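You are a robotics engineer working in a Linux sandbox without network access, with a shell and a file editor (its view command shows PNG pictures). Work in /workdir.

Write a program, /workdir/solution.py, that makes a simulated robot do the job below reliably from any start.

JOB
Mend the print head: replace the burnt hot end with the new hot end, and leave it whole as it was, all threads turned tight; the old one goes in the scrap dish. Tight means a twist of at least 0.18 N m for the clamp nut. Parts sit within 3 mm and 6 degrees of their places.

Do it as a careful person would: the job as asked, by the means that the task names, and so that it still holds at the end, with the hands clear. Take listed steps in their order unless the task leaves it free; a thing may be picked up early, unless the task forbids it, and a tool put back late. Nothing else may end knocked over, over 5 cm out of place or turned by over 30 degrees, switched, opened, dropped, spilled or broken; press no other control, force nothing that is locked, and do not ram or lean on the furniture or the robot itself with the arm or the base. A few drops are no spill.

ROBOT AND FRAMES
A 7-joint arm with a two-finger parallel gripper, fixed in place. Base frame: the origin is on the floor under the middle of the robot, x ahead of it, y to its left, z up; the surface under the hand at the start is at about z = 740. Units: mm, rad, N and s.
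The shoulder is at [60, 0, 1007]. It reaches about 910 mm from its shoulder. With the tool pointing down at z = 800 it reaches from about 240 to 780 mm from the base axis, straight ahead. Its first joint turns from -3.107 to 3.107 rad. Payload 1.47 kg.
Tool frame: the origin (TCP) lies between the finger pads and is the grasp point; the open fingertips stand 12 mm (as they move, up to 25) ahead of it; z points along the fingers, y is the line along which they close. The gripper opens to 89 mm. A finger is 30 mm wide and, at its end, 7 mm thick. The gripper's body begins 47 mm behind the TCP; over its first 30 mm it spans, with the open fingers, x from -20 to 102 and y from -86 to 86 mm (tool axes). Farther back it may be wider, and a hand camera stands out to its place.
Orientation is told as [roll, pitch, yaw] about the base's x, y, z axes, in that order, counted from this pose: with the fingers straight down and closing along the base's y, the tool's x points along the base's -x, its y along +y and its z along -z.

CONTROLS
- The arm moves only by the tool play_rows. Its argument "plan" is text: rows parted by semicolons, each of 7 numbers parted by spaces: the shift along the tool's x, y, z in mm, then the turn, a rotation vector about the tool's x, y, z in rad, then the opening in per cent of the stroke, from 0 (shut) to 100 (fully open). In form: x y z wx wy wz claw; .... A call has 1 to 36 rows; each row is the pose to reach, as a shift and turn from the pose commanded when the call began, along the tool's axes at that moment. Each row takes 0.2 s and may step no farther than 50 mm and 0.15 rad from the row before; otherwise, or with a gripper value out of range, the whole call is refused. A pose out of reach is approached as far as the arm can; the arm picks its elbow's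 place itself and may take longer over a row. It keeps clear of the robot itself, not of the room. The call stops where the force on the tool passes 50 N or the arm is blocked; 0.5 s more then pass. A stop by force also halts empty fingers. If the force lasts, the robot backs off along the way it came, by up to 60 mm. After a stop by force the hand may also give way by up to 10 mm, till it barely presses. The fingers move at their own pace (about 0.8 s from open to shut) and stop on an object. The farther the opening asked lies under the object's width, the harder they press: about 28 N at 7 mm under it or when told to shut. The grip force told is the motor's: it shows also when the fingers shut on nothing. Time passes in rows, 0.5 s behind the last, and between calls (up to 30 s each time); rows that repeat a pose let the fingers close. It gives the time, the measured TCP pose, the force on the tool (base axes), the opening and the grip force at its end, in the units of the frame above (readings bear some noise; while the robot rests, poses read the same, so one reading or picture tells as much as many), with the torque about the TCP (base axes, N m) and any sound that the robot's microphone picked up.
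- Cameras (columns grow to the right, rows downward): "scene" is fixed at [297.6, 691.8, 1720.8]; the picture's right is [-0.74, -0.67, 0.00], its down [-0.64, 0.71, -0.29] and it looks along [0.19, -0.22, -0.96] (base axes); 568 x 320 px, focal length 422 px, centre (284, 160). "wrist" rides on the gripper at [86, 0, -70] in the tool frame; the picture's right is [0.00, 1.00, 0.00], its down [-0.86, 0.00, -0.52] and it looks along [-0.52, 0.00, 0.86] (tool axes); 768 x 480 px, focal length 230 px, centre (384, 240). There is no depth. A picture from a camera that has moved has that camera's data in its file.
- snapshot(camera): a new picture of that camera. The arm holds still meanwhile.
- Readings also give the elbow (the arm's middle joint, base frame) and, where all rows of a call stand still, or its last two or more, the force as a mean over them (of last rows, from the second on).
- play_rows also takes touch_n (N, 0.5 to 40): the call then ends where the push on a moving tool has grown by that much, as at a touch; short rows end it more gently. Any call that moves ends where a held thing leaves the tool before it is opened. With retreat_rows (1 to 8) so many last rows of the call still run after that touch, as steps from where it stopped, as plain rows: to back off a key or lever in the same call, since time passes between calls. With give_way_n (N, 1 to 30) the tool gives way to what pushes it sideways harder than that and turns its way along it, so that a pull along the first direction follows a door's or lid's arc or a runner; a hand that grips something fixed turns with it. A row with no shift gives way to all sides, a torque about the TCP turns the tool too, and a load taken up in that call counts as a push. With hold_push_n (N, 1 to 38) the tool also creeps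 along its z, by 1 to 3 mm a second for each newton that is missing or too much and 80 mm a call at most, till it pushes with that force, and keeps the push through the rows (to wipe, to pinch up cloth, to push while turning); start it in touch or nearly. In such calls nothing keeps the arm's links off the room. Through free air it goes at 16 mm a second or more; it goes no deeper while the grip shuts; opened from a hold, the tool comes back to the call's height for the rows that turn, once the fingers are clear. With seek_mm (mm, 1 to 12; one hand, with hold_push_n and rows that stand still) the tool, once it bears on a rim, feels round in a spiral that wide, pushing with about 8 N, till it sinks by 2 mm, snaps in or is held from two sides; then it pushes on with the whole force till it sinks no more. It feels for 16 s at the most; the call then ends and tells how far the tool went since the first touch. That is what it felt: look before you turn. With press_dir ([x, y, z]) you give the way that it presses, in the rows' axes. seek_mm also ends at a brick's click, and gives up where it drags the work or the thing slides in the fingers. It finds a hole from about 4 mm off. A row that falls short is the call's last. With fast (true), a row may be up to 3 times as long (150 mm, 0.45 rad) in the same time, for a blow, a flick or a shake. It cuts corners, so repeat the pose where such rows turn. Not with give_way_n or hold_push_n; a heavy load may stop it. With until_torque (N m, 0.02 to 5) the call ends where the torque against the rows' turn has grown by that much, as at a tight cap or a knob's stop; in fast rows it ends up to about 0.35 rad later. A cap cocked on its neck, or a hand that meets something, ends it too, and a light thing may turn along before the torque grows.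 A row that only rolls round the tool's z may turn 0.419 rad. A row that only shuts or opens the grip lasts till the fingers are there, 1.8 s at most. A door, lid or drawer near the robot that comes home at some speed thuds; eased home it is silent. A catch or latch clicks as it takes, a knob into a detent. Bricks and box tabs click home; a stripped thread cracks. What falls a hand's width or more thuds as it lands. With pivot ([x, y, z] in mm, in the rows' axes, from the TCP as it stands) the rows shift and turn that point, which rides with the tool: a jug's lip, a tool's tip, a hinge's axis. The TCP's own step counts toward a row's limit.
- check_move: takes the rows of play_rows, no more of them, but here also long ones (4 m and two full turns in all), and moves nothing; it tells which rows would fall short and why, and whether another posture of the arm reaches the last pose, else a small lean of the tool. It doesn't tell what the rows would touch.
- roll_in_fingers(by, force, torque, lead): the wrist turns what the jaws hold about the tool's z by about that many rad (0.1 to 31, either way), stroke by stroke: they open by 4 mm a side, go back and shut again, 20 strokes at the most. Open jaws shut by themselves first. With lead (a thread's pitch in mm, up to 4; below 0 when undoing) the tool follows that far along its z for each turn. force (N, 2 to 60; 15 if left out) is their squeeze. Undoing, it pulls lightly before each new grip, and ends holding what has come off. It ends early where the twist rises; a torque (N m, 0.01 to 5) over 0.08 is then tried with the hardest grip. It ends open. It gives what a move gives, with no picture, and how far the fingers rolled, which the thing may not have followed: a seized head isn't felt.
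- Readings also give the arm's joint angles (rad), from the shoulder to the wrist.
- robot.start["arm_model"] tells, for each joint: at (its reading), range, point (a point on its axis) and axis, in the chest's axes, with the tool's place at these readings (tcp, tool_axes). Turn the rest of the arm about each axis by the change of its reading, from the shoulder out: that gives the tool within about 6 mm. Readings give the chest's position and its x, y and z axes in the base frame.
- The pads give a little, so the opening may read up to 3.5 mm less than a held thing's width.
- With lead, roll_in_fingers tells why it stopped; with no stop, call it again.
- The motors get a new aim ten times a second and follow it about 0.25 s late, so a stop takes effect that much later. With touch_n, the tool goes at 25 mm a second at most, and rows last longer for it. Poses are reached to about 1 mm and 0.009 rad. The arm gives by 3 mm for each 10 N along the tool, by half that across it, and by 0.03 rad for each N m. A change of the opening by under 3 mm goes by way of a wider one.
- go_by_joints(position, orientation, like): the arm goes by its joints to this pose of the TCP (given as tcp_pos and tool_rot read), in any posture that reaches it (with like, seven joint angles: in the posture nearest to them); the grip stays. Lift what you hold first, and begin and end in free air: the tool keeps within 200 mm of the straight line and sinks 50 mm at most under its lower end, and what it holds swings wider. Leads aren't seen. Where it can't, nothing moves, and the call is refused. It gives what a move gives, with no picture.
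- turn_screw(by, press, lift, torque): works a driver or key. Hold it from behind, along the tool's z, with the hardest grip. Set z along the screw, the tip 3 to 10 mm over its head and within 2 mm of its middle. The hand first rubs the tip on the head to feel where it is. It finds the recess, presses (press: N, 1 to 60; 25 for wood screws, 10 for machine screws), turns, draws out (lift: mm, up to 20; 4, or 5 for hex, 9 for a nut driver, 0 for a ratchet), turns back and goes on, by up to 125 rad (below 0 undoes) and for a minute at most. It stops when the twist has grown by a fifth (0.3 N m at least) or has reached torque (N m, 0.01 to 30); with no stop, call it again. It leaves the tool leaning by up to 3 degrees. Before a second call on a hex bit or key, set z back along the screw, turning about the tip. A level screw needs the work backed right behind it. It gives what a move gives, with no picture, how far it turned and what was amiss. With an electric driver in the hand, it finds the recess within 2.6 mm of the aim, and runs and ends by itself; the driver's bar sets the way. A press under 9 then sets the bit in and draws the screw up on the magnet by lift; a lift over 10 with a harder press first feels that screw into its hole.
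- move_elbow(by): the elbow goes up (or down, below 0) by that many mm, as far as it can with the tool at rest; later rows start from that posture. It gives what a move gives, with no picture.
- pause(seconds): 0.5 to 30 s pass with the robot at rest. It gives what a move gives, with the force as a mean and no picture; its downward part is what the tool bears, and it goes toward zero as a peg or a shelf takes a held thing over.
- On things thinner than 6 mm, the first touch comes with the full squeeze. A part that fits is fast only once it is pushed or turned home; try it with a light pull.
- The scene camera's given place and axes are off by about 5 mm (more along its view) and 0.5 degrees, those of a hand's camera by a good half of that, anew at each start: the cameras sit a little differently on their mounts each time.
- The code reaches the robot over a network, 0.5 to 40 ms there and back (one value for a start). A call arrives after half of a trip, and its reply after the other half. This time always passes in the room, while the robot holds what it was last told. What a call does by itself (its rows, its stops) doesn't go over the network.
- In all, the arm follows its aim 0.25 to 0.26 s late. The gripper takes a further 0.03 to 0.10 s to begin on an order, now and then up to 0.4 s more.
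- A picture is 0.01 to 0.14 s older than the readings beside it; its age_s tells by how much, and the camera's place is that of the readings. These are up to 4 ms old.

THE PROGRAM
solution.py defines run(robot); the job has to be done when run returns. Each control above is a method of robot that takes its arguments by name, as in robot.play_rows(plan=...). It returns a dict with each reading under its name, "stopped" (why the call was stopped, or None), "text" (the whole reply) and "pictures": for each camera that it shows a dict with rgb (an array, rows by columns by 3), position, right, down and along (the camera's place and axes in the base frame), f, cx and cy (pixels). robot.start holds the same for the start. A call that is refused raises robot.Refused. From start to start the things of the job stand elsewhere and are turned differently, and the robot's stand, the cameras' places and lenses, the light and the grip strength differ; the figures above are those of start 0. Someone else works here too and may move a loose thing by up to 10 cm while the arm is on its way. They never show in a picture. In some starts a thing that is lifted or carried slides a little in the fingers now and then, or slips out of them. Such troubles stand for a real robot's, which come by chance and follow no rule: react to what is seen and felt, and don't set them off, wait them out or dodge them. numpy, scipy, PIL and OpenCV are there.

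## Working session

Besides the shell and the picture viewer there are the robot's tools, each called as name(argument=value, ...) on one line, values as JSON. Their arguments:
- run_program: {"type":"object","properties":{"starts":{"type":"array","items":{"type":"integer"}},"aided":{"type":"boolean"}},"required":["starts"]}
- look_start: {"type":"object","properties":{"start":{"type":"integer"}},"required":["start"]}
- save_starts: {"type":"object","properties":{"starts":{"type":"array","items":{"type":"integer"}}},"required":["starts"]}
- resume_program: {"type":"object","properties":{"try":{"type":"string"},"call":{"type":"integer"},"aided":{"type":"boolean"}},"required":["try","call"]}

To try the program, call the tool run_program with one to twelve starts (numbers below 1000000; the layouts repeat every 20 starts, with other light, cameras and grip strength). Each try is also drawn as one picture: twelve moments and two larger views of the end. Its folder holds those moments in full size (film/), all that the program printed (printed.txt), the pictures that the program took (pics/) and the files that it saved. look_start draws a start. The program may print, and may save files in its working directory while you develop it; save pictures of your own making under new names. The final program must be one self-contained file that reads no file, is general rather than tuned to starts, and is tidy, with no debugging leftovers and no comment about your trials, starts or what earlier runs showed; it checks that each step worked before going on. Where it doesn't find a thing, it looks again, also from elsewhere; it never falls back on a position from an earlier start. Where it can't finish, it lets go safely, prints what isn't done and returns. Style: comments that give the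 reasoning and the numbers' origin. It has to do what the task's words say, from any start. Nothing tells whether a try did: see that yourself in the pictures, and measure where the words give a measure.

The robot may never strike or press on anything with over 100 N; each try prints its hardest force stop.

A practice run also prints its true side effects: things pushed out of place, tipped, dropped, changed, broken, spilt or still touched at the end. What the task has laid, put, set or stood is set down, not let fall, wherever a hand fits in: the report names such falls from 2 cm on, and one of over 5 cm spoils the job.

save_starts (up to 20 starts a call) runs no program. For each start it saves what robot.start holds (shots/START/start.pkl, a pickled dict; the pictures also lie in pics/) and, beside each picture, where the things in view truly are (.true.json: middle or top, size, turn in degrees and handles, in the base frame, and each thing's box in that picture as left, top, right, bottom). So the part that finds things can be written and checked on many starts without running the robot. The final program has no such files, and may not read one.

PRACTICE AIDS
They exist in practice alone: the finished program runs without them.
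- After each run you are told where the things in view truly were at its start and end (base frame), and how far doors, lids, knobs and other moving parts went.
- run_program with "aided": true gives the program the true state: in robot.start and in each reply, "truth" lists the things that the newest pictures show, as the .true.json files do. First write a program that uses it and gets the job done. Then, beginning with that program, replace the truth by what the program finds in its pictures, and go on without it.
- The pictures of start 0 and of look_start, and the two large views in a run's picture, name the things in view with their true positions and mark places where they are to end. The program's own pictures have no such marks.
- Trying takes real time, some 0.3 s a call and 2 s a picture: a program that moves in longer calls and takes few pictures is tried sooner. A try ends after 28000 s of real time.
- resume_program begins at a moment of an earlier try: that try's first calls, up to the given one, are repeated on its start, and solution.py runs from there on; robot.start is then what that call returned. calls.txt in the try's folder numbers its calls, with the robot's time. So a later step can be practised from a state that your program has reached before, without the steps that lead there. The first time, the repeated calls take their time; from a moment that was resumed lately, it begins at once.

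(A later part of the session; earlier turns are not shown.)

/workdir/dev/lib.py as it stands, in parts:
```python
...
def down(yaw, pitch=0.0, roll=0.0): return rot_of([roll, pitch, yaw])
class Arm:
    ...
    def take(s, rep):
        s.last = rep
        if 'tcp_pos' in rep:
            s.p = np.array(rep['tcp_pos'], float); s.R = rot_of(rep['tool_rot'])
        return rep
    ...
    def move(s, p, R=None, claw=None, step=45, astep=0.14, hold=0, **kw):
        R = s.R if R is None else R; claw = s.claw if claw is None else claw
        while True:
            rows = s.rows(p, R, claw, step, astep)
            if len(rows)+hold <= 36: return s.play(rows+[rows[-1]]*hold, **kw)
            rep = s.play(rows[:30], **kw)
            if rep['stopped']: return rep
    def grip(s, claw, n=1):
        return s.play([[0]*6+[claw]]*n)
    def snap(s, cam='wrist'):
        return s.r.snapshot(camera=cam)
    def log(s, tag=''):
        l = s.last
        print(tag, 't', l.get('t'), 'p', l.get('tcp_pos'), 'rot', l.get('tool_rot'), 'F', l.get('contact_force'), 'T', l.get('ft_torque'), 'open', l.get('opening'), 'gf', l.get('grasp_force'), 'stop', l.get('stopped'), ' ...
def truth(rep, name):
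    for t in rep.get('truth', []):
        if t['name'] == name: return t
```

run_program(starts=[1], aided=true)

```text
start 1: the program ran to its end; ended at 17 s after 23 calls; force stops 0; side effects: none; picture: runs/003_start1/film.png
truly, at the start (base frame, mm): print head stand middle [527.0, 13.0, 765.0], turned -126.0 degrees; new hot end middle [529.0, 304.0, 747.0], turned -122.0 degrees; clamp bar middle [527.0, 13.0, 780.0], turned -126.0 degrees; cooling fan middle [527.0, 13.0, 785.0], turned -126.0 degrees; fan cowl middle [527.0, 13.0, 779.0], turned -126.0 degrees; burnt hot end middle [519.0, 19.0, 765.0], turned -126.0 degrees; dish top [687.0, -32.0, 744.0], turned -87.0 degrees; scrap dish middle [687.0, -32.0, 754.0], turned -87.0 degrees; print head leaflet middle [855.0, 56.0, 873.0], turned -89.0 degrees
truly, at the end (base frame, mm): print head stand middle [527.0, 13.0, 765.0], turned -126.0 degrees; new hot end middle [529.0, 304.0, 747.0], turned -122.0 degrees; dish top [687.0, -32.0, 744.0], turned -87.0 degrees; short spacer middle [545.0, 460.0, 745.0], turned -90.0 degrees; short spacer middle [495.0, 460.0, 745.0], turned -90.0 degrees; long spacer middle [595.0, 460.0, 751.0], turned -90.0 degrees; thumb nut middle [650.0, 460.0, 747.0], turned -90.0 degrees; pillar middle [545.0, 510.0, 757.0], turned -90.0 degrees; pillar middle [495.0, 510.0, 757.0], turned -90.0 degrees; pillar middle [595.0, 510.0, 757.0], turned -90.0 degrees; pillar middle [645.0, 510.0, 757.0], turned -90.0 degrees; thumb nut middle [700.0, 505.0, 747.0], turned -90.0 degrees; scrap dish middle [687.0, -32.0, 754.0], turned -87.0 degrees; gearbox base middle [565.0, 685.0, 773.0], turned -90.0 degrees; print head leaflet middle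 [855.0, 56.0, 873.0], turned -89.0 degrees; gearbox cover middle [680.0, 685.0, 744.0], turned -90.0 degrees
 F [-0.5, 0.2, 0.5] T [-0.02, -0.05, -0.02] open 88.7 gf 0.1 stop None q [1.977, -0.625, -1.888, 2.192, -0.792, 0.901, -1.927]
he t 17.0 p [537.6, 307.3, 789.6] rot [0.002, -0.003, 0.002] F [-0.1, 0.0, 0.1] T [-0.02, -0.05, 0.05] open 88.7 gf 0.1 stop None q [2.864, -0.908, -2.089, 1.765, -0.916, 1.042, -2.019]
[{'name': 'print head stand', 'centre': [527.0, 13.0, 765.0], 'size': [170.0, 120.0, 51.0], 'yaw': -126.0, 'tilt': 0, 'foot_top_z': [740.0, 791.0]}, {'name': 'new hot end', 'centre': [529.0, 304.0, 747.0], 'size': [30.0, 79.0, 14.0], 'yaw': -122.0, 'tilt': 0, 'foot_top_z': [740.0, 754.0]}, {'name': 'cooling fan', 'centre': [527.0, 13.0, 785.0], 'size': [40.0, 40.0, 10.0], 'yaw': -126.0, 'tilt': 0, 'foot_top_z': [780.0, 790.0]}, {'name': 'fan cowl', 'centre': [527.0, 13.0, 779.0], 'size': [127.0, 56.0, 42.0], 'yaw': -126.0, 'tilt': 0, 'foot_top_z': [758.0, 800.0]}, {'name': 'burnt hot end', 'centre': [519.0, 19.0, 765.0], 'size': [30.0, 79.0, 14.0], 'yaw': -126.0, 'tilt': 0, 'foot_top_z': [758.0, 772.0]}, {'name': 'dish', 'top': [687.0, -32.0, 744.0], 'size': [119.0, 79.0], 'yaw': -87.0}, {'name': 'short spacer', 'centre': [545.0, 460.0, 745.0], 'size': [16.0, 16.0, 11.0], 'yaw': -90.0, 'tilt': 0, 'foot_top_z': [740.0, 751.0]}, {'name': 'short spacer', 'centre': [495.0, 460.0, 745.0], 'size': [16.0, 16.0, 11.0], 'yaw': -90.0, 'tilt': 0, 'foot_top_z': [740.0, 751.0]}, {'name': 'long spacer', 'centre': [595.0, 460.0, 751.0], 'size': [16.0, 16.0, 22.0], 'yaw': -90.0, 'tilt': 0, 'foot_top_z': [740.0, 762.0]}, {'name': 'thumb nut', 'centre': [650.0, 460.0, 747.0], 'size': [28.0, 28.0, 14.0], 'yaw': -90.0, 'tilt': 0, 'foot_top_z': [740.0, 754.0]}, {'name': 'pillar',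 'centre': [545.0, 510.0, 757.0], 'size': [16.0, 16.0, 34.0], 'yaw': -90.0, 'tilt': 0, 'foot_top_z': [740.0, 774.0]}, {'name': 'pillar', 'centre': [495.0, 510.0, 757.0], 'size': [16.0, 16.0, 34.0], 'yaw': -90.0, 'tilt': 0, 'foot_top_z': [740.0, 774.0]}, {'name': 'pillar', 'centre': [595.0, 510.0, 757.0], 'size': [16.0, 16.0, 34.0], 'yaw': -90.0, 'tilt': 0, 'foot_top_z': [740.0, 774.0]}, {'name': 'pillar', 'centre': [645.0, 510.0, 757.0], 'size': [16.0, 16.0, 34.0], 'yaw': -90.0, 'tilt': 0, 'foot_top_z': [740.0, 774.0]}, {'name': 'thumb nut', 'centre': [700.0, 505.0, 747.0], 'size': [28.0, 28.0, 14.0], 'yaw': -90.0, 'tilt': 0, 'foot_top_z': [740.0, 754.0]}, {'name': 'scrap dish', 'centre': [687.0, -32.0, 754.0], 'size': [125.0, 85.0, 28.0], 'yaw': -87.0, 'tilt': 0, 'foot_top_z': [740.0, 768.0]}]
```

```bash
cd /workdir/runs/003_start1; ls . pics film; cut -c1-600 printed.txt | head -60; cat calls.txt | cut -c1-200
```

```text
.:
calls.txt
film
film.png
pics
printed.txt
solution.py

film:
00_0s.png
01_0s.png
02_6s.png
03_6s.png
04_6s.png
05_11s.png
06_11s.png
07_17s.png
08_17s.png
09_17s.png
10_17s.png
11_17s.png

pics:
000_scene.json
000_scene.png
000_wrist.json
000_wrist.png
002_wrist.json
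002_wrist.png
004_wrist.json
004_wrist.png
006_wrist.json
006_wrist.png
009_wrist.json
009_wrist.png
011_wrist.json
011_wrist.png
013_wrist.json
013_wrist.png
017_wrist.json
017_wrist.png
019_wrist.json
019_wrist.png
021_wrist.json
021_wrist.png
026_wrist.json
026_wrist.png
[{'name': 'print head stand', 'centre': [527.0, 13.0, 765.0], 'size': [170.0, 120.0, 51.0], 'yaw': -126.0, 'tilt': 0, 'foot_top_z': [740.0, 791.0]}, {'name': 'new hot end', 'centre': [529.0, 304.0, 747.0], 'size': [30.0, 79.0, 14.0], 'yaw': -122.0, 'tilt': 0, 'foot_top_z': [740.0, 754.0]}, {'name': 'clamp bar', 'centre': [527.0, 13.0, 780.0], 'size': [116.0, 46.0, 16.0], 'yaw': -126.0, 'tilt': 0, 'foot_top_z': [772.0, 788.0]}, {'name': 'cooling fan', 'centre': [527.0, 13.0, 785.0], 'size': [40.0, 40.0, 10.0], 'yaw': -126.0, 'tilt': 0, 'foot_top_z': [780.0, 790.0]}, {'name': 'fan cowl', 'centre
['Refused', 'start']
leaf t 1.9 p [739.2, -49.6, 931.8] rot [0.002, -0.443, -0.002] F [0.2, 0.2, 1.1] T [0.01, 0.01, -0.03] open 88.7 gf 0.0 stop None q [2.183, -0.864, -1.95, 1.614, -1.054, 0.853, -2.637]
t: 1.9
tcp_pos: [739.2, -49.6, 931.8]
tool_rot: [0.002, -0.443, -0.002]
contact_force: [0.2, 0.2, 1.1]
ft_torque: [0.01, 0.01, -0.03]
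opening: 88.7
grasp_force: 0.0
joint angles: [2.183, -0.864, -1.95, 1.614, -1.054, 0.853, -2.637]
elbow: [237.2, -163.3, 1181.4]
joints allow a turn about the tool's z of: [6.283, -0.349]
chest position: [0.0, -0.1, 1006.9]
chest axes: [[1.0, 0.0, 0.0], [0.0, 1.0, 0.0], [0.0, 0.0, 1.0]] dict_keys(['stopped', 'text', 't', 'tcp_pos', 'tool_rot', 'contact_force', 'ft_torque', 'opening', 'grasp_force', 'joint angles', 'elbow', "joints allow a turn about the tool's z of", 'chest position', 'chest axes', 'truth', 'pictures']) dict_keys([])
leaf t 3.2 p [691.1, -52.1, 848.3] rot [-0.005, -0.457, 0.003] F [0.0, 0.2, -0.8] T [0.01, 0.0, 0.0] open 88.7 gf 0.2 stop None q [2.094, -0.841, -2.053, 1.878, -1.23, 0.621, -2.464]
leaf t 4.5 p [739.0, 59.7, 930.6] rot [0.0, -0.445, -0.003] F [0.6, -1.1, 0.0] T [0.03, 0.0, 0.01] open 88.7 gf 0.0 stop None q [2.389, -0.829, -1.991, 1.609, -1.096, 0.876, -2.431]
leaf t 5.7 p [691.0, 62.3, 847.1] rot [0.002, -0.455, 0.002] F [0.3, -0.6, -1.3] T [0.02, -0.01, 0.03] open 88.7 gf 0.0 stop None q [2.327, -0.81, -2.082, 1.869, -1.274, 0.663, -2.229]
leaf t 7.1 p [741.7, 169.2, 931.8] rot [0.004, -0.449, -0.003] F [0.0, -0.6, 0.2] T [0.05, -0.03, 0.04] open 88.7 gf 0.1 stop None q [2.651, -0.874, -2.026, 1.487, -1.152, 0.963, -2.274]
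leaf t 8.3 p [689.9, 171.2, 850.3] rot [-0.003, -0.452, 0.0] F [-1.2, -0.2, 0.3] T [-0.03, 0.0, 0.01] open 88.7 gf 0.1 stop None q [2.585, -0.84, -2.101, 1.768, -1.299, 0.78, -2.054]
head t 11.1 p [528.1, 13.0, 899.1] rot [-0.003, 0.005, -0.625] F [-0.3, 2.2, 0.3] T [-0.05, -0.01, 0.0] open 88.7 gf 0.0 stop None q [1.819, -0.545, -1.653, 2.115, -0.623, 1.075, -2.032]
head t 12.2 p [527.4, 14.1, 850.5] rot [-0.002, 0.004, -0.625] F [0.2, 0.1, -1.2] T [0.0, -0.01, 0.02] open 88.7 gf 0.1 stop None q [1.92, -0.59, -1.794, 2.166, -0.716, 0.97, -1.976]
head t 13.0 p [526.0, 11.7, 818.6] rot [0.0, -0.004, -0.632] F [-0.5, 0.2, 0.5] T [-0.02, -0.05, -0.02] open 88.7 gf 0.1 stop None q [1.977, -0.625, -1.888, 2.192, -0.792, 0.901, -1.927]
he t 17.0 p [537.6, 307.3, 789.6] rot [0.002, -0.003, 0.002] F [-0.1, 0.0, 0.1] T [-0.02, -0.05, 0.05] open 88.7 gf 0.1 stop None q [2.864, -0.908, -2.089, 1.765, -0.916, 1.042, -2.019]
[{'name': 'print head stand', 'centre': [527.0, 13.0, 765.0], 'size': [170.0, 120.0, 51.0], 'yaw': -126.0, 'tilt': 0, 'foot_top_z': [740.0, 791.0]}, {'name': 'new hot end', 'centre': [529.0, 304.0, 747.0], 'size': [30.0, 79.0, 14.0], 'yaw': -122.0, 'tilt': 0, 'foot_top_z': [740.0, 754.0]}, {'name': 'cooling fan', 'centre': [527.0, 13.0, 785.0], 'size': [40.0, 40.0, 10.0], 'yaw': -126.0, 'tilt': 0, 'foot_top_z': [780.0, 790.0]}, {'name': 'fan cowl', 'centre': [527.0, 13.0, 779.0], 'size': [127.0, 56.0, 42.0], 'yaw': -126.0, 'tilt': 0, 'foot_top_z': [758.0, 800.0]}, {'name': 'burnt hot end', 'ce
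1 1.9 s play_rows
2 1.9 s snapshot
3 3.2 s play_rows
4 3.2 s snapshot
5 4.5 s play_rows
6 4.6 s snapshot
7 5.7 s play_rows
8 5.7 s snapshot
9 7.1 s play_rows
10 7.1 s snapshot
11 8.3 s play_rows
12 8.3 s snapshot
13 10.2 s play_rows
14 11.1 s play_rows
15 11.1 s snapshot
16 12.2 s play_rows
17 12.2 s snapshot
18 13.0 s play_rows
19 13.0 s snapshot
20 13.9 s play_rows
21 15.9 s play_rows
22 17.0 s play_rows
23 17.1 s snapshot
```

View /workdir/runs/003_start1/film.png

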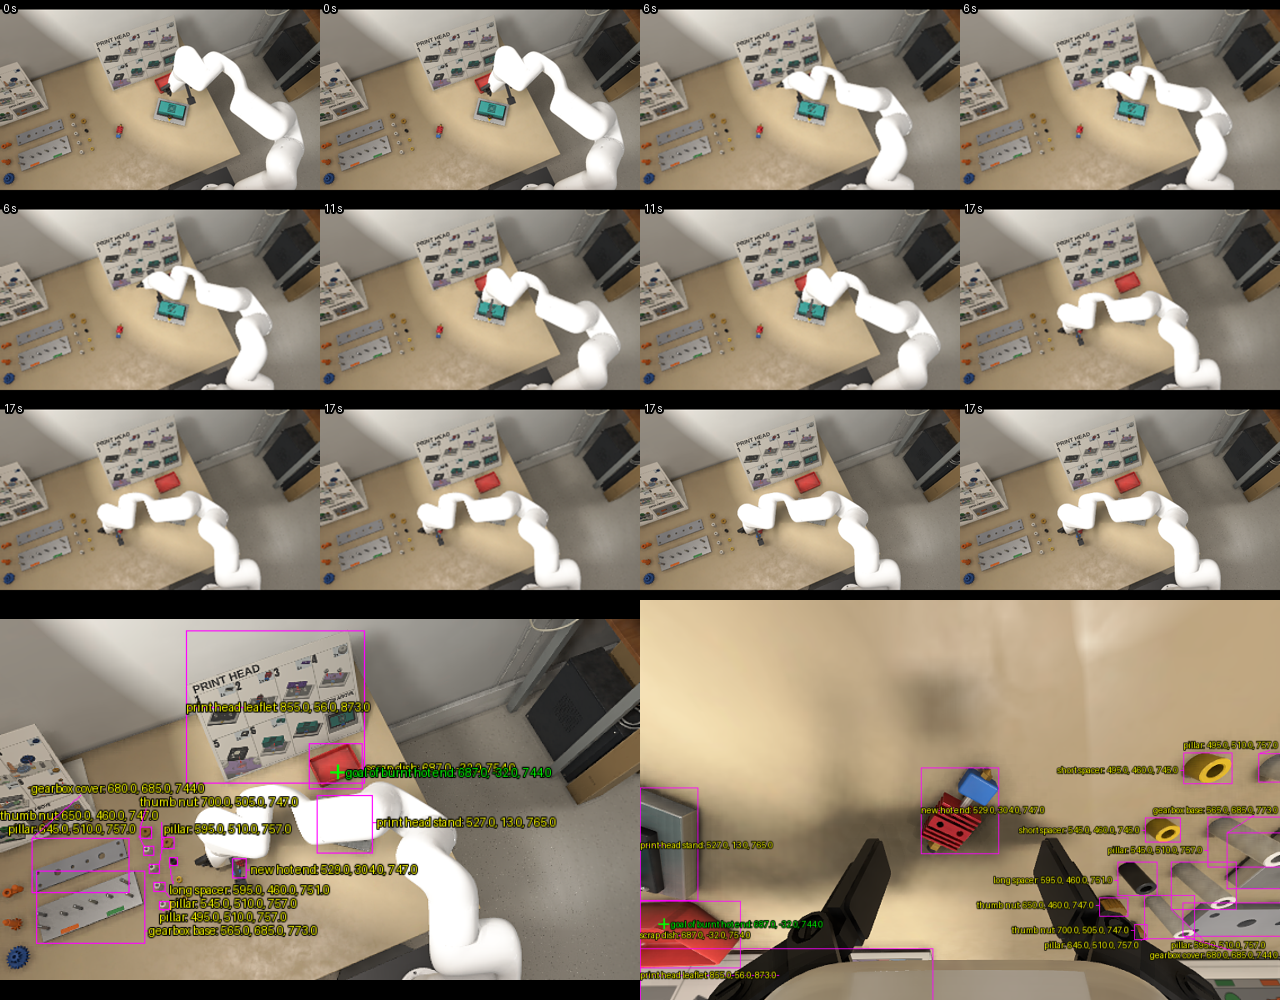

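```bash
cd /workdir/runs/003_start1/pics; python3 - <<'E'
import cv2,numpy as np
ims=[cv2.rotate(cv2.imread(f'{n:03d}_wrist.png'),cv2.ROTATE_180)[60:] for n in (11,6,2,13,9,4)]
cv2.imwrite('/tmp/m.png',np.vstack([np.hstack(ims[:3]),np.hstack(ims[3:])]))
ims=[cv2.imread(f'{n:03d}_wrist.png') for n in (17,19,21,26)]
cv2.imwrite('/tmp/m2.png',np.vstack([np.hstack(ims[:2]),np.hstack(ims[2:])]))
E
```

```text
(no output)
```

View /tmp/m.png

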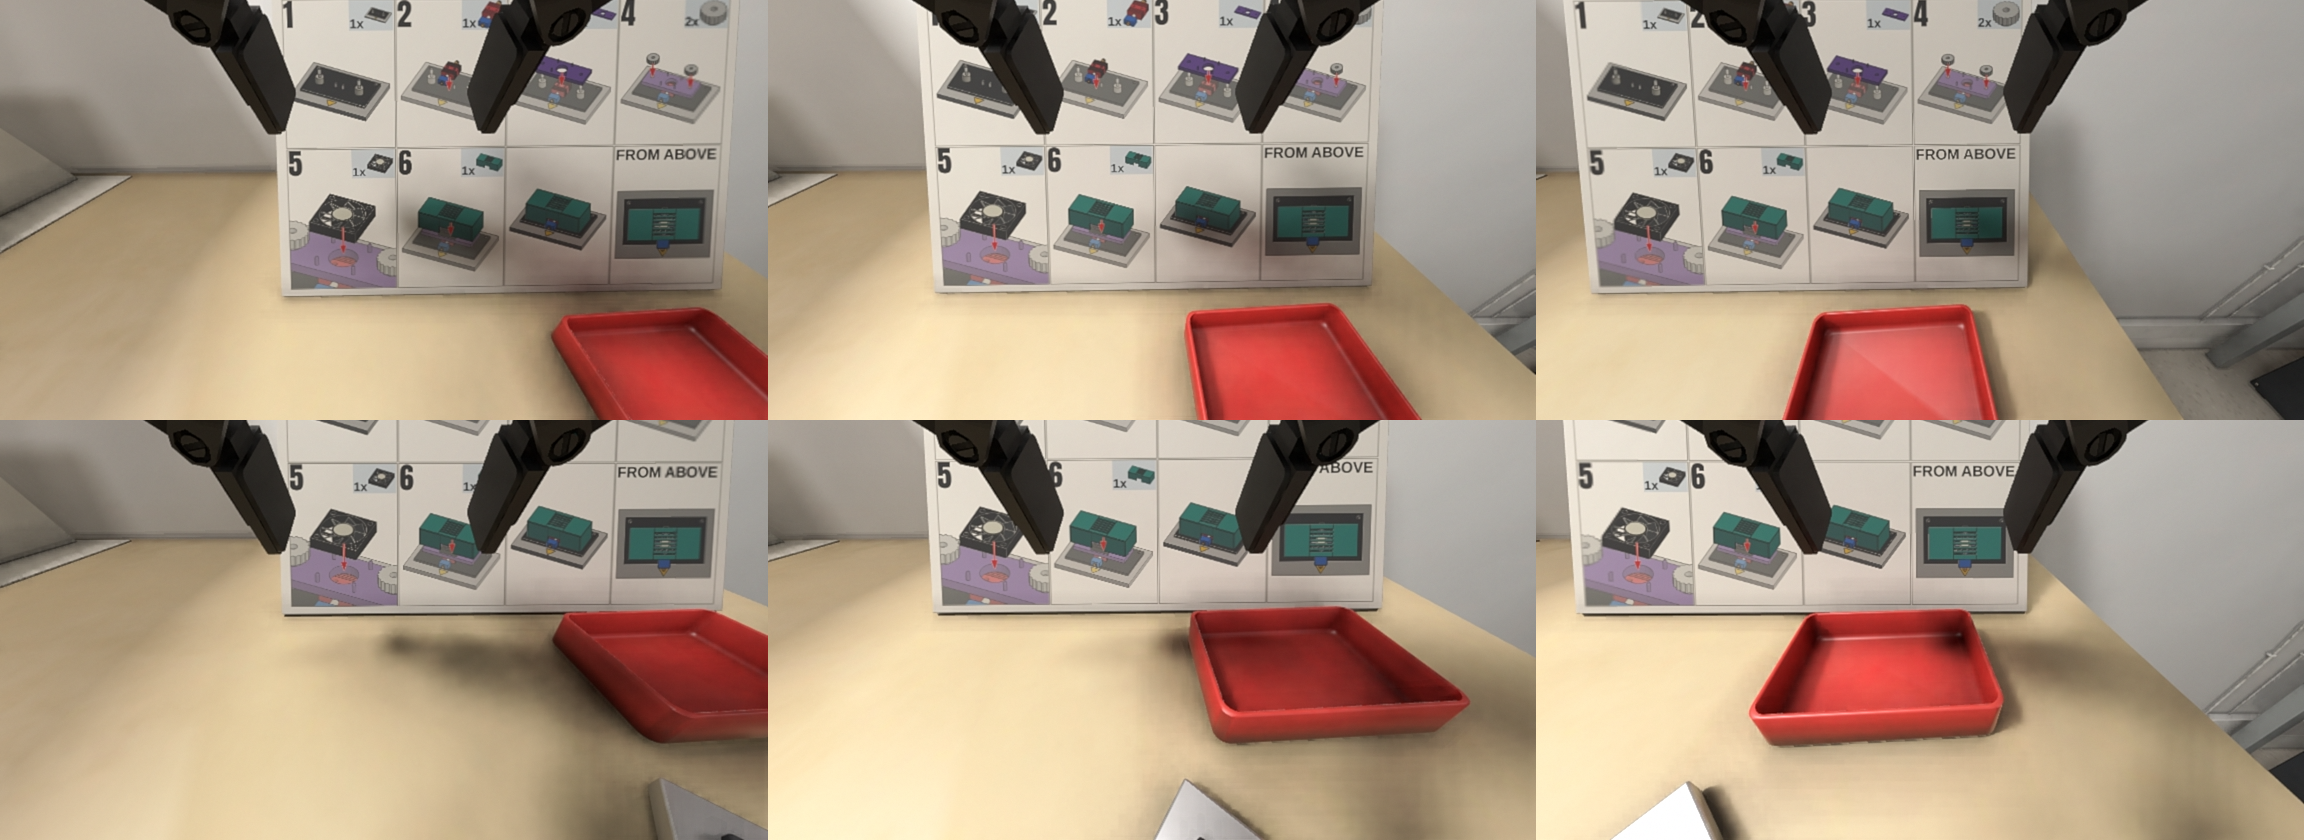

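View /tmp/m2.png

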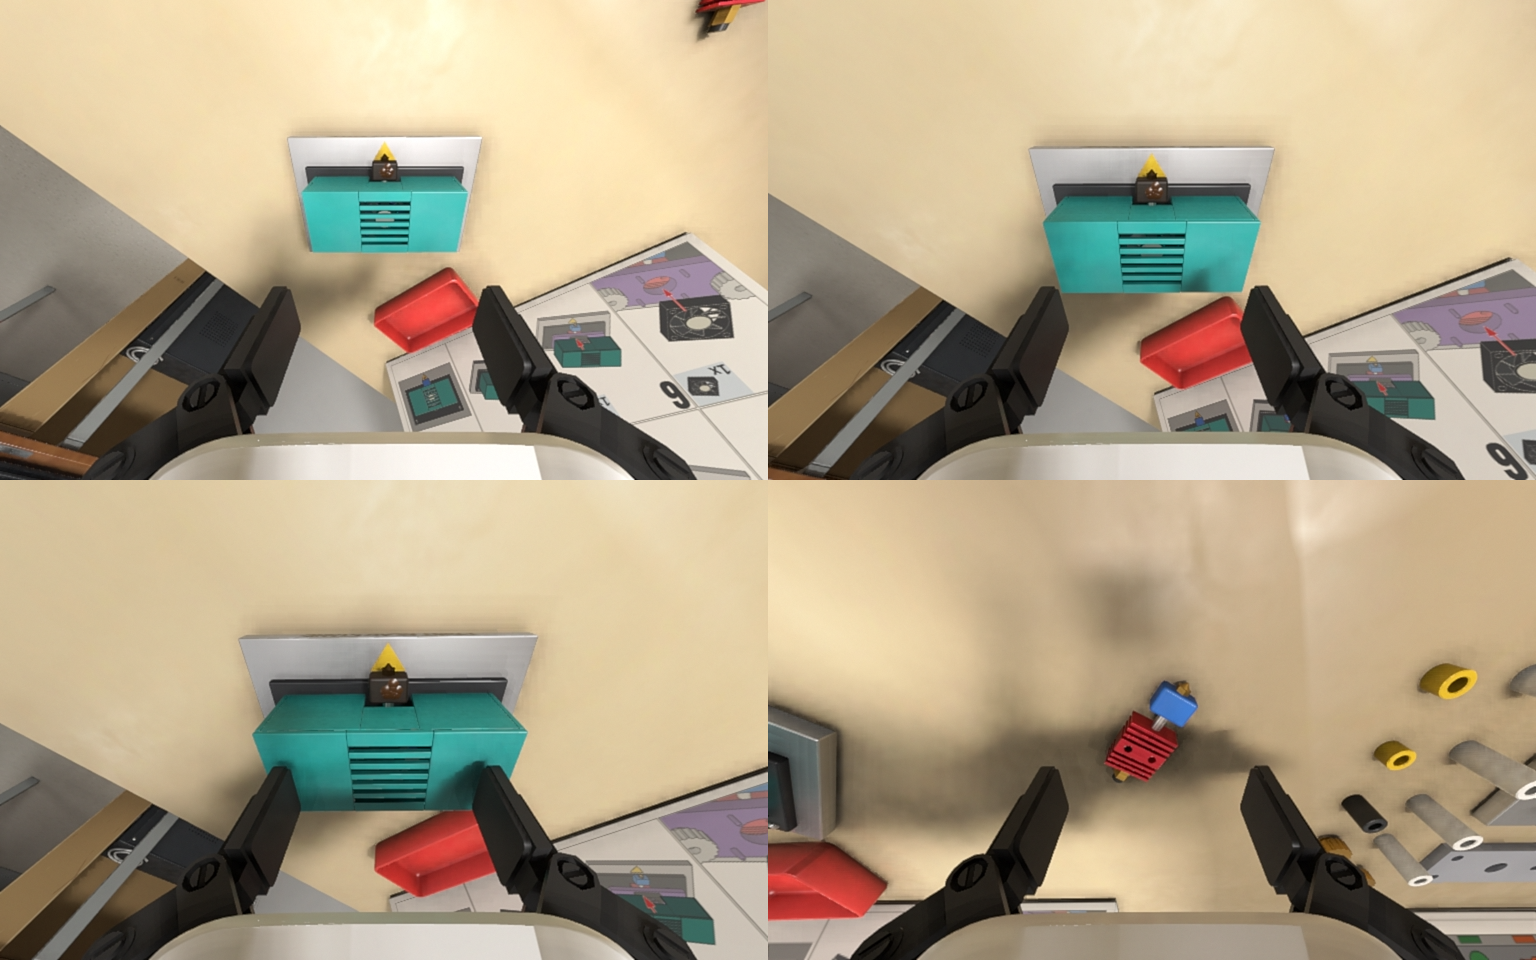

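```bash
cd /workdir/runs/003_start1/pics; python3 - <<'E'
import cv2,numpy as np
a=cv2.rotate(cv2.imread('006_wrist.png'),cv2.ROTATE_180)[60:370,150:620]
b=cv2.rotate(cv2.imread('002_wrist.png'),cv2.ROTATE_180)[60:210,40:510]
cv2.imwrite('/tmp/m.png',cv2.resize(np.vstack([b,a]),None,fx=3.5,fy=3.5,interpolation=cv2.INTER_CUBIC))
E
```

```text
(no output)
```

View /tmp/m.png

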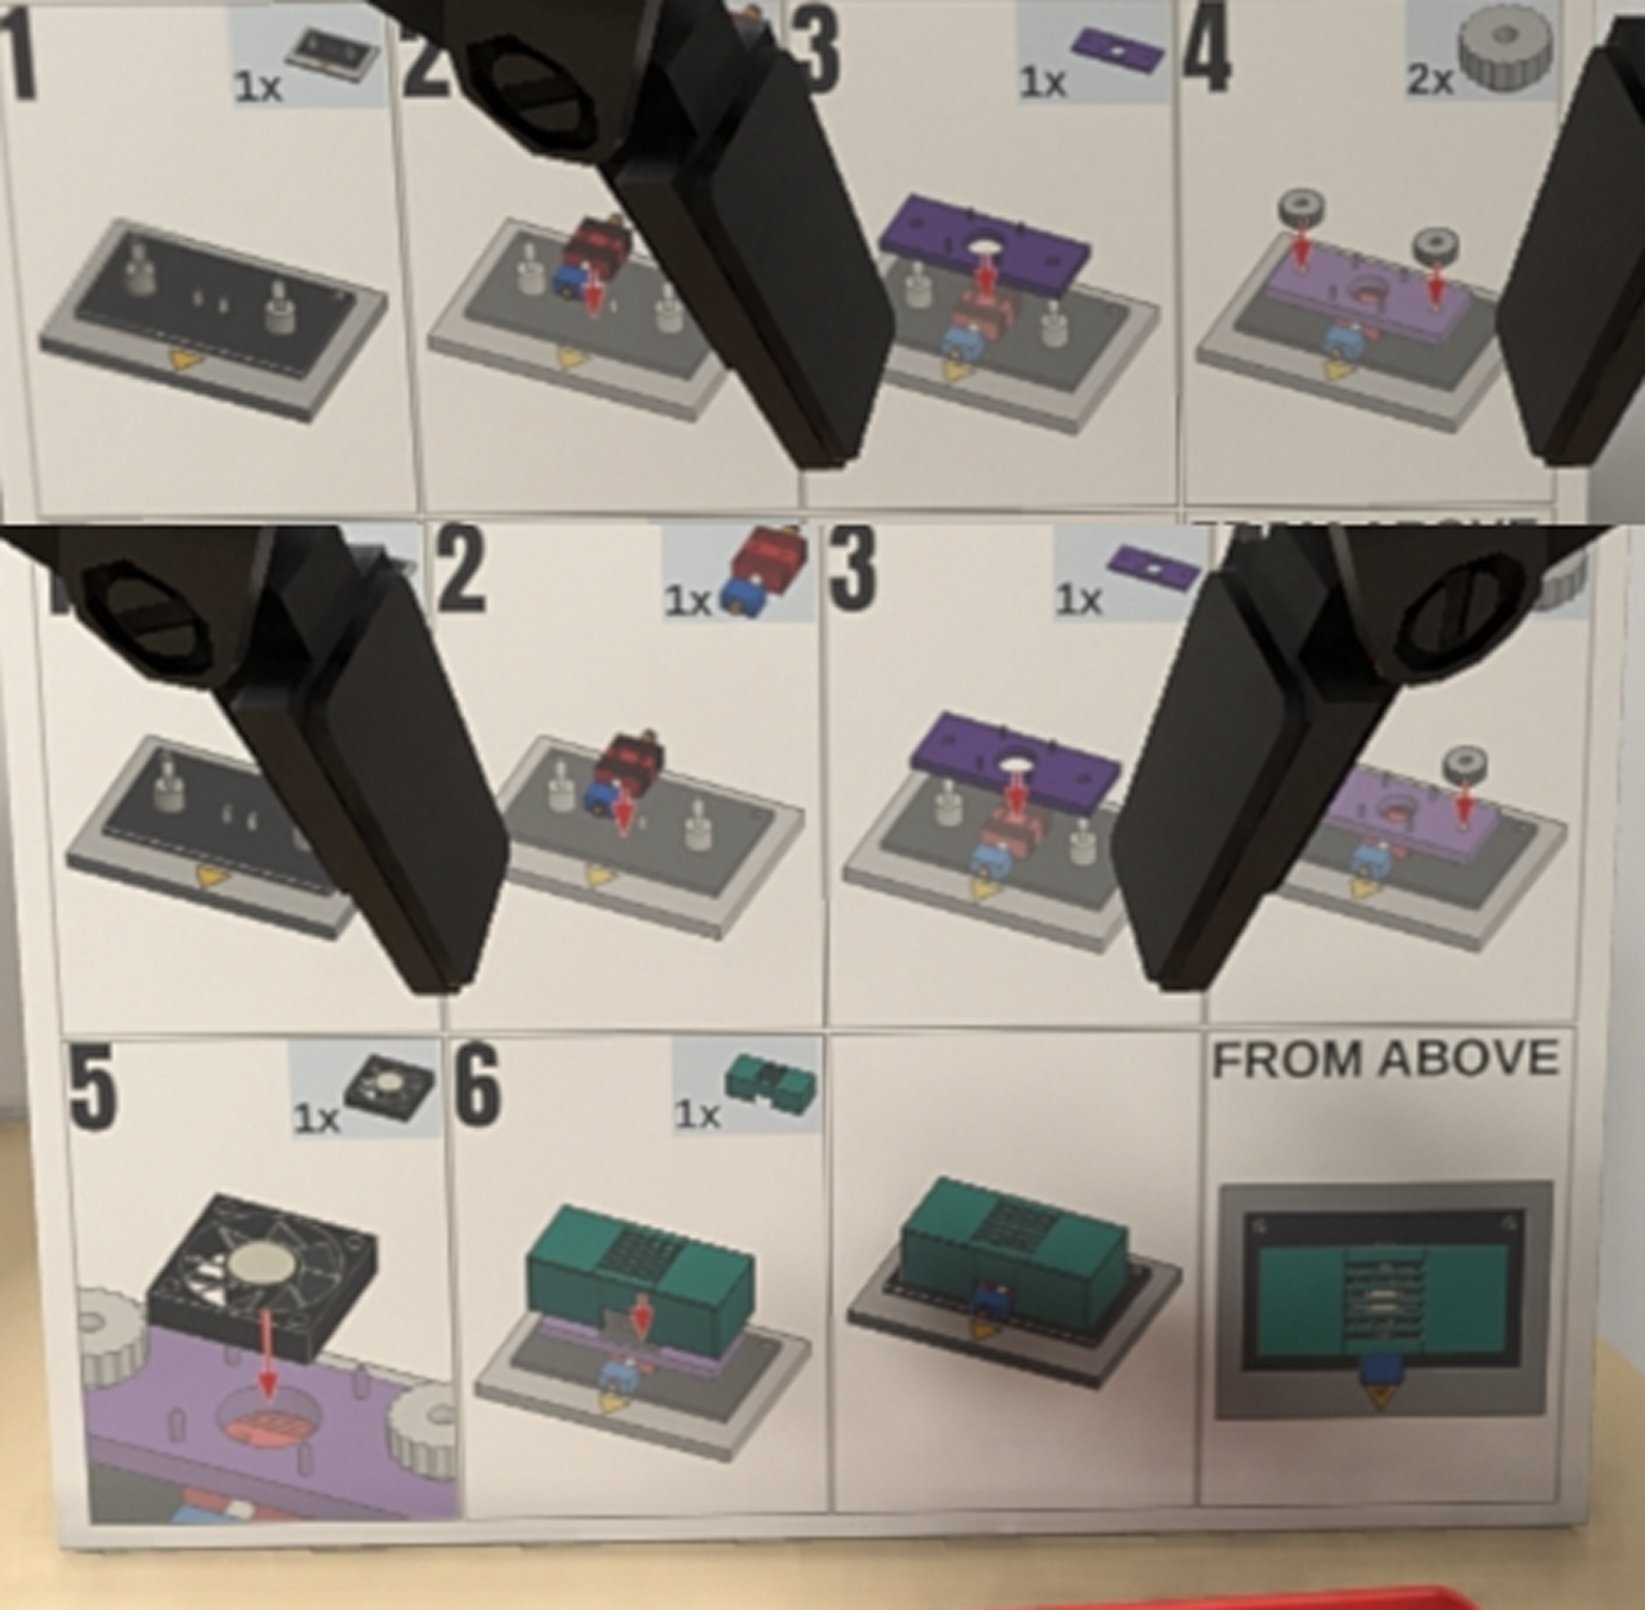

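```bash
cd /workdir; cat >> dev/lib.py <<'E'
def wrap(a): return (a+math.pi)%(2*math.pi)-math.pi
def like(p,yaw):
    az=math.atan2(p[1],p[0]-60); return [az,0.2,0,1.5,0,1.3,wrap(az-yaw-math.pi)]
def goj(a,p,yaw):
    return a.take(a.r.go_by_joints(position=[float(v) for v in p],orientation=[0.0,0.0,float(wrap(yaw))],like=like(p,yaw)))
def fine(a,p,R,claw=None,n=3,tol=0.25):
    for i in range(n):
        a.move(p,R,claw,step=20,hold=1)
        if np.linalg.norm(a.p-p)<tol: break
def short(rep):
    return '\n'.join(l for l in rep['text'].split('\n') if not l.startswith(('chest','elbow','joint')))
def tr(rep,skip=('spacer','pillar','thumb','gearbox','leaflet','dish')):
    for t in rep.get('truth',[]):
        if not any(k in t['name'] for k in skip): print('   TR',t['name'],t.get('centre'),t['size'],t.get('yaw'),t.get('tilt'),t.get('foot_top_z'),{k:v for k,v in t.items() if k not in('name','centre','size','yaw','tilt','foot_top_z','box')} or '')
E
cat > dev/e2.py <<'E'
def run(robot):
    a = Arm(robot)
    st = truth(robot.start, 'print head stand'); c = np.array(st['centre']); sy = math.radians(st['yaw'])
    goj(a,[400,150,950],sy); a.log('goj')
    R=down(sy)
    for cl in (100,75,50,25,0):
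        a.move([400,150,780],R,cl,hold=3); a.log('pre')
        a.move([400,150,745],R,cl,step=2,touch_n=3); a.log(f'touch {cl}')
    print(short(a.last))
    a.move([400,150,850],R,100)
    a.move([c[0],c[1],850],R,100)
    fine(a,np.array([c[0],c[1],795]),R,85); a.log('at'); a.snap()
    a.grip(0,3); a.log('grip'); print(short(a.last))
    a.move([c[0],c[1],800],R,step=1); a.log('lift5'); print(short(a.last))
    a.move([c[0],c[1],860],R,step=10); a.log('lift'); tr(a.snap())
    a.move([350,0,860],down(-math.pi/2),step=30)
    a.move([350,0,785],step=20)
    a.move([350,0,765],step=2,touch_n=4); a.log('set')
    a.grip(90,2)
    a.move([350,0,860]); tr(a.snap())
    a.move([c[0],c[1],860],R,100)
    a.move([c[0],c[1],815],R,100); tr(a.snap())
    a.move([c[0],c[1],815],down(sy+math.pi/2),100); tr(a.snap())
    a.move([c[0],c[1],815],R,100)
    a.move([c[0],c[1],815],down(sy-math.pi/2),100); tr(a.snap()); a.log('end')
E
cat dev/lib.py dev/e2.py > solution.py
```

```text
(no output)
```

run_program(starts=[1], aided=true)

```text
start 1: the program ran to its end; ended at 55 s after 35 calls; force stops 0; side effects: none; picture: runs/004_start1/film.png
truly, at the start (base frame, mm): print head stand middle [527.0, 13.0, 765.0], turned -126.0 degrees; new hot end middle [529.0, 304.0, 747.0], turned -122.0 degrees; clamp bar middle [527.0, 13.0, 780.0], turned -126.0 degrees; cooling fan middle [527.0, 13.0, 785.0], turned -126.0 degrees; fan cowl middle [527.0, 13.0, 779.0], turned -126.0 degrees; burnt hot end middle [519.0, 19.0, 765.0], turned -126.0 degrees; dish top [687.0, -32.0, 744.0], turned -87.0 degrees; scrap dish middle [687.0, -32.0, 754.0], turned -87.0 degrees; print head leaflet middle [855.0, 56.0, 873.0], turned -89.0 degrees
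truly, at the end (base frame, mm): print head stand middle [527.0, 13.0, 765.0], turned -126.0 degrees; new hot end middle [529.0, 304.0, 747.0], turned -122.0 degrees; clamp bar middle [527.0, 13.0, 780.0], turned -126.0 degrees; cooling fan middle [527.0, 13.0, 785.0], turned -126.0 degrees; clamp nut middle [552.0, 49.0, 787.0], turned -126.0 degrees; clamp nut middle [501.0, -23.0, 787.0], turned -126.0 degrees; fan cowl middle [350.0, 1.0, 761.0], turned -90.0 degrees; burnt hot end middle [519.0, 19.0, 765.0], turned -126.0 degrees; scrap dish middle [687.0, -32.0, 754.0], turned -87.0 degrees; print head leaflet middle [855.0, 56.0, 873.0], turned -89.0 degrees
p nut [552.0, 49.0, 787.0] [26.0, 26.0, 14.0] -126.0 0 [780.0, 794.0] 
   TR clamp nut [501.0, -23.0, 787.0] [26.0, 26.0, 14.0] -126.0 0 [780.0, 794.0] 
   TR fan cowl [350.0, 1.0, 761.0] [127.0, 56.0, 42.0] -90.0 0 [740.0, 782.0] 
   TR burnt hot end [519.0, 19.0, 765.0] [30.0, 79.0, 14.0] -126.0 0 [758.0, 772.0] 
   TR print head stand [527.0, 13.0, 765.0] [170.0, 120.0, 51.0] -126.0 0 [740.0, 791.0] 
   TR new hot end [529.0, 304.0, 747.0] [30.0, 79.0, 14.0] -122.0 0 [740.0, 754.0] 
   TR clamp bar [527.0, 13.0, 780.0] [116.0, 46.0, 16.0] -126.0 0 [772.0, 788.0] 
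   TR cooling fan [527.0, 13.0, 785.0] [40.0, 40.0, 10.0] -126.0 0 [780.0, 790.0] 
   TR clamp nut [552.0, 49.0, 787.0] [26.0, 26.0, 14.0] -126.0 0 [780.0, 794.0] 
   TR clamp nut [501.0, -23.0, 787.0] [26.0, 26.0, 14.0] -126.0 0 [780.0, 794.0] 
   TR fan cowl [350.0, 1.0, 761.0] [127.0, 56.0, 42.0] -90.0 0 [740.0, 782.0] 
   TR burnt hot end [519.0, 19.0, 765.0] [30.0, 79.0, 14.0] -126.0 0 [758.0, 772.0] 
   TR print head stand [527.0, 13.0, 765.0] [170.0, 120.0, 51.0] -126.0 0 [740.0, 791.0] 
   TR new hot end [529.0, 304.0, 747.0] [30.0, 79.0, 14.0] -122.0 0 [740.0, 754.0] 
   TR clamp bar [527.0, 13.0, 780.0] [116.0, 46.0, 16.0] -126.0 0 [772.0, 788.0] 
   TR cooling fan [527.0, 13.0, 785.0] [40.0, 40.0, 10.0] -126.0 0 [780.0, 790.0] 
   TR clamp nut [552.0, 49.0, 787.0] [26.0, 26.0, 14.0] -126.0 0 [780.0, 794.0] 
   TR clamp nut [501.0, -23.0, 787.0] [26.0, 26.0, 14.0] -126.0 0 [780.0, 794.0] 
   TR fan cowl [350.0, 1.0, 761.0] [127.0, 56.0, 42.0] -90.0 0 [740.0, 782.0] 
   TR burnt hot end [519.0, 19.0, 765.0] [30.0, 79.0, 14.0] -126.0 0 [758.0, 772.0] 
   TR print head stand [527.0, 13.0, 765.0] [170.0, 120.0, 51.0] -126.0 0 [740.0, 791.0] 
   TR new hot end [529.0, 304.0, 747.0] [30.0, 79.0, 14.0] -122.0 0 [740.0, 754.0] 
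   TR clamp bar [527.0, 13.0, 780.0] [116.0, 46.0, 16.0] -126.0 0 [772.0, 788.0] 
   TR cooling fan [527.0, 13.0, 785.0] [40.0, 40.0, 10.0] -126.0 0 [780.0, 790.0] 
   TR clamp nut [552.0, 49.0, 787.0] [26.0, 26.0, 14.0] -126.0 0 [780.0, 794.0] 
   TR clamp nut [501.0, -23.0, 787.0] [26.0, 26.0, 14.0] -126.0 0 [780.0, 794.0] 
   TR fan cowl [350.0, 1.0, 761.0] [127.0, 56.0, 42.0] -90.0 0 [740.0, 782.0] 
   TR burnt hot end [519.0, 19.0, 765.0] [30.0, 79.0, 14.0] -126.0 0 [758.0, 772.0] 
end t 54.6 p [527.2, 14.1, 814.1] rot [-0.002, -0.001, 2.512] F [0.7, -0.1, -0.4] T [-0.01, -0.02, 0.01] open 88.8 gf 0.1 stop None q [0.368, 0.243, -0.342, 2.239, 0.133, 0.677, 0.564]
```

```bash
cd /workdir/runs/004_start1; grep -v '   TR' printed.txt | sed 's/ q \[.*//' | cut -c1-200; ls pics | grep png | tr '\n' ' '; cat > /workdir/dev/mont.py <<'E'
import sys,cv2,numpy as np,glob
# mont.py run idxs(comma; index among wrist pics, or a:b) crop(x0,y0,x1,y1|-) scale ncol
run,idx,crop,sc,nc=sys.argv[1:6]; sc=float(sc); nc=int(nc)
d=glob.glob(f'/workdir/runs/{run}*')[0]
fs=sorted(glob.glob(d+'/pics/*_wrist.png'))
if ':' in idx:
    a,b=idx.split(':'); sel=list(range(len(fs)))[int(a or 0):int(b) if b else None]
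else: sel=[int(i)%len(fs) for i in idx.split(',')]
ims=[]
for i in sel:
    m=cv2.imread(fs[i])
    if crop!='-':
        x0,y0,x1,y1=map(int,crop.split(',')); m=m[y0:y1,x0:x1]
    m=cv2.resize(m,None,fx=sc,fy=sc,interpolation=cv2.INTER_CUBIC if sc>1 else cv2.INTER_AREA)
    cv2.putText(m,f'{i}/{fs[i].split("/")[-1][:3]}',(4,16),0,0.55,(0,0,255),2); ims.append(m)
while len(ims)%nc: ims.append(ims[0]*0)
cv2.imwrite('/tmp/m.png',np.vstack([np.hstack(ims[i:i+nc]) for i in range(0,len(ims),nc)]))
E
python3 /workdir/dev/mont.py 004 1,2,4,5 184,80,584,380 2 2
```

```text
goj t 3.4 p [400.3, 149.6, 949.8] rot [0.002, 0.0, -2.201] F [0.1, 0.0, 0.7] T [0.02, -0.01, -0.02] open 88.7 gf 0.0 stop None
pre t 5.3 p [400.1, 149.4, 780.1] rot [0.002, 0.0, -2.199] F [-0.5, -1.2, -0.5] T [0.0, -0.01, -0.04] open 88.7 gf 0.0 stop None
touch 100 t 9.1 p [400.0, 151.9, 752.1] rot [0.0, 0.0, -2.197] F [-0.6, 0.4, 1.0] T [-0.02, 0.01, 0.0] open 88.7 gf 0.1 stop stopped in row 16: the force on the tool changed by as much as was asked; t
pre t 10.4 p [399.6, 149.7, 779.7] rot [0.0, 0.0, -2.197] F [-0.7, 0.0, -0.1] T [0.03, 0.01, -0.01] open 66.9 gf 0.1 stop None
touch 75 t 13.4 p [399.6, 148.8, 759.7] rot [0.0, 0.0, -2.197] F [0.2, 0.1, 1.5] T [0.02, 0.02, -0.02] open 66.9 gf 0.5 stop stopped in row 13: the force on the tool changed by as much as was asked; t
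pre t 14.8 p [399.3, 150.4, 780.4] rot [0.0, 0.0, -2.197] F [-0.1, -0.2, 0.4] T [0.0, -0.02, 0.0] open 44.0 gf 0.1 stop None
touch 50 t 17.3 p [399.9, 150.7, 763.9] rot [0.0, 0.0, -2.206] F [0.4, -0.8, -0.5] T [0.0, -0.02, -0.01] open 44.0 gf 0.0 stop stopped in row 10: the force on the tool changed by as much as was asked;
pre t 18.7 p [400.0, 150.6, 779.4] rot [0.0, 0.0, -2.198] F [-0.4, 0.1, -0.2] T [-0.02, -0.01, -0.03] open 22.0 gf 0.1 stop None
touch 25 t 21.1 p [401.0, 148.1, 765.2] rot [0.0, 0.0, -2.198] F [1.0, -0.2, 0.8] T [-0.02, -0.01, 0.01] open 22.0 gf 0.0 stop stopped in row 9: the force on the tool changed by as much as was asked; 
pre t 22.4 p [399.5, 151.2, 780.2] rot [0.0, -0.002, -2.199] F [0.3, 1.0, -0.1] T [0.0, -0.01, 0.08] open 0.0 gf 22.3 stop None
touch 0 t 24.9 p [399.4, 150.6, 764.4] rot [0.0, -0.002, -2.199] F [0.6, 0.1, -0.5] T [0.0, 0.01, 0.0] open 0.0 gf 22.7 stop stopped in row 10: the force on the tool changed by as much as was asked; t
t: 24.9
tcp_pos: [399.4, 150.6, 764.4]
tool_rot: [0.0, -0.002, -2.199]
contact_force: [0.6, 0.1, -0.5]
ft_torque: [0.0, 0.01, 0.0]
opening: 0.0
grasp_force: 22.7
stopped in row 10: the force on the tool changed by as much as was asked; the commanded pose now lies on the row's line, as far along as the tool got
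at t 30.9 p [527.1, 12.1, 794.5] rot [0.003, -0.002, -2.194] F [-0.4, 0.1, -0.2] T [0.0, -0.03, -0.01] open 75.5 gf 0.1 stop None
grip t 32.6 p [526.3, 12.7, 794.6] rot [0.002, -0.002, -2.194] F [-2.7, 0.6, 1.0] T [-0.03, -0.03, -0.03] open 55.5 gf 27.4 stop None
t: 32.6
tcp_pos: [526.3, 12.7, 794.6]
tool_rot: [0.002, -0.002, -2.194]
contact_force: [-2.7, 0.6, 1.0]
mean force: [-1.95, 0.53, 0.9]
ft_torque: [-0.03, -0.03, -0.03]
opening: 55.5
grasp_force: 27.4
lift5 t 34.3 p [528.1, 12.5, 799.4] rot [0.0, 0.0, -2.199] F [-1.3, 1.0, -0.1] T [0.03, 0.02, 0.12] open 55.5 gf 28.1 stop None
t: 34.3
tcp_pos: [528.1, 12.5, 799.4]
tool_rot: [0.0, 0.0, -2.199]
contact_force: [-1.3, 1.0, -0.1]
ft_torque: [0.03, 0.02, 0.12]
opening: 55.5
grasp_force: 28.1
heard: pop
lift t 36.2 p [526.7, 13.4, 860.1] rot [0.002, -0.002, -2.203] F [-0.1, 0.7, -0.1] T [0.0, 0.01, 0.0] open 55.5 gf 27.9 stop None
set t 41.2 p [350.1, 0.9, 776.8] rot [0.004, 0.004, -1.567] F [-0.9, 0.0, -0.4] T [-0.05, 0.07, 0.01] open 55.5 gf 27.0 stop stopped in row 6: the force on the tool changed by as much as was asked; th
end t 54.6 p [527.2, 14.1, 814.1] rot [-0.002, -0.001, 2.512] F [0.7, -0.1, -0.4] T [-0.01, -0.02, 0.01] open 88.8 gf 0.1 stop None
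000_scene.png 000_wrist.png 022_wrist.png 027_wrist.png 034_wrist.png 038_wrist.png 040_wrist.png 044_wrist.png 
```

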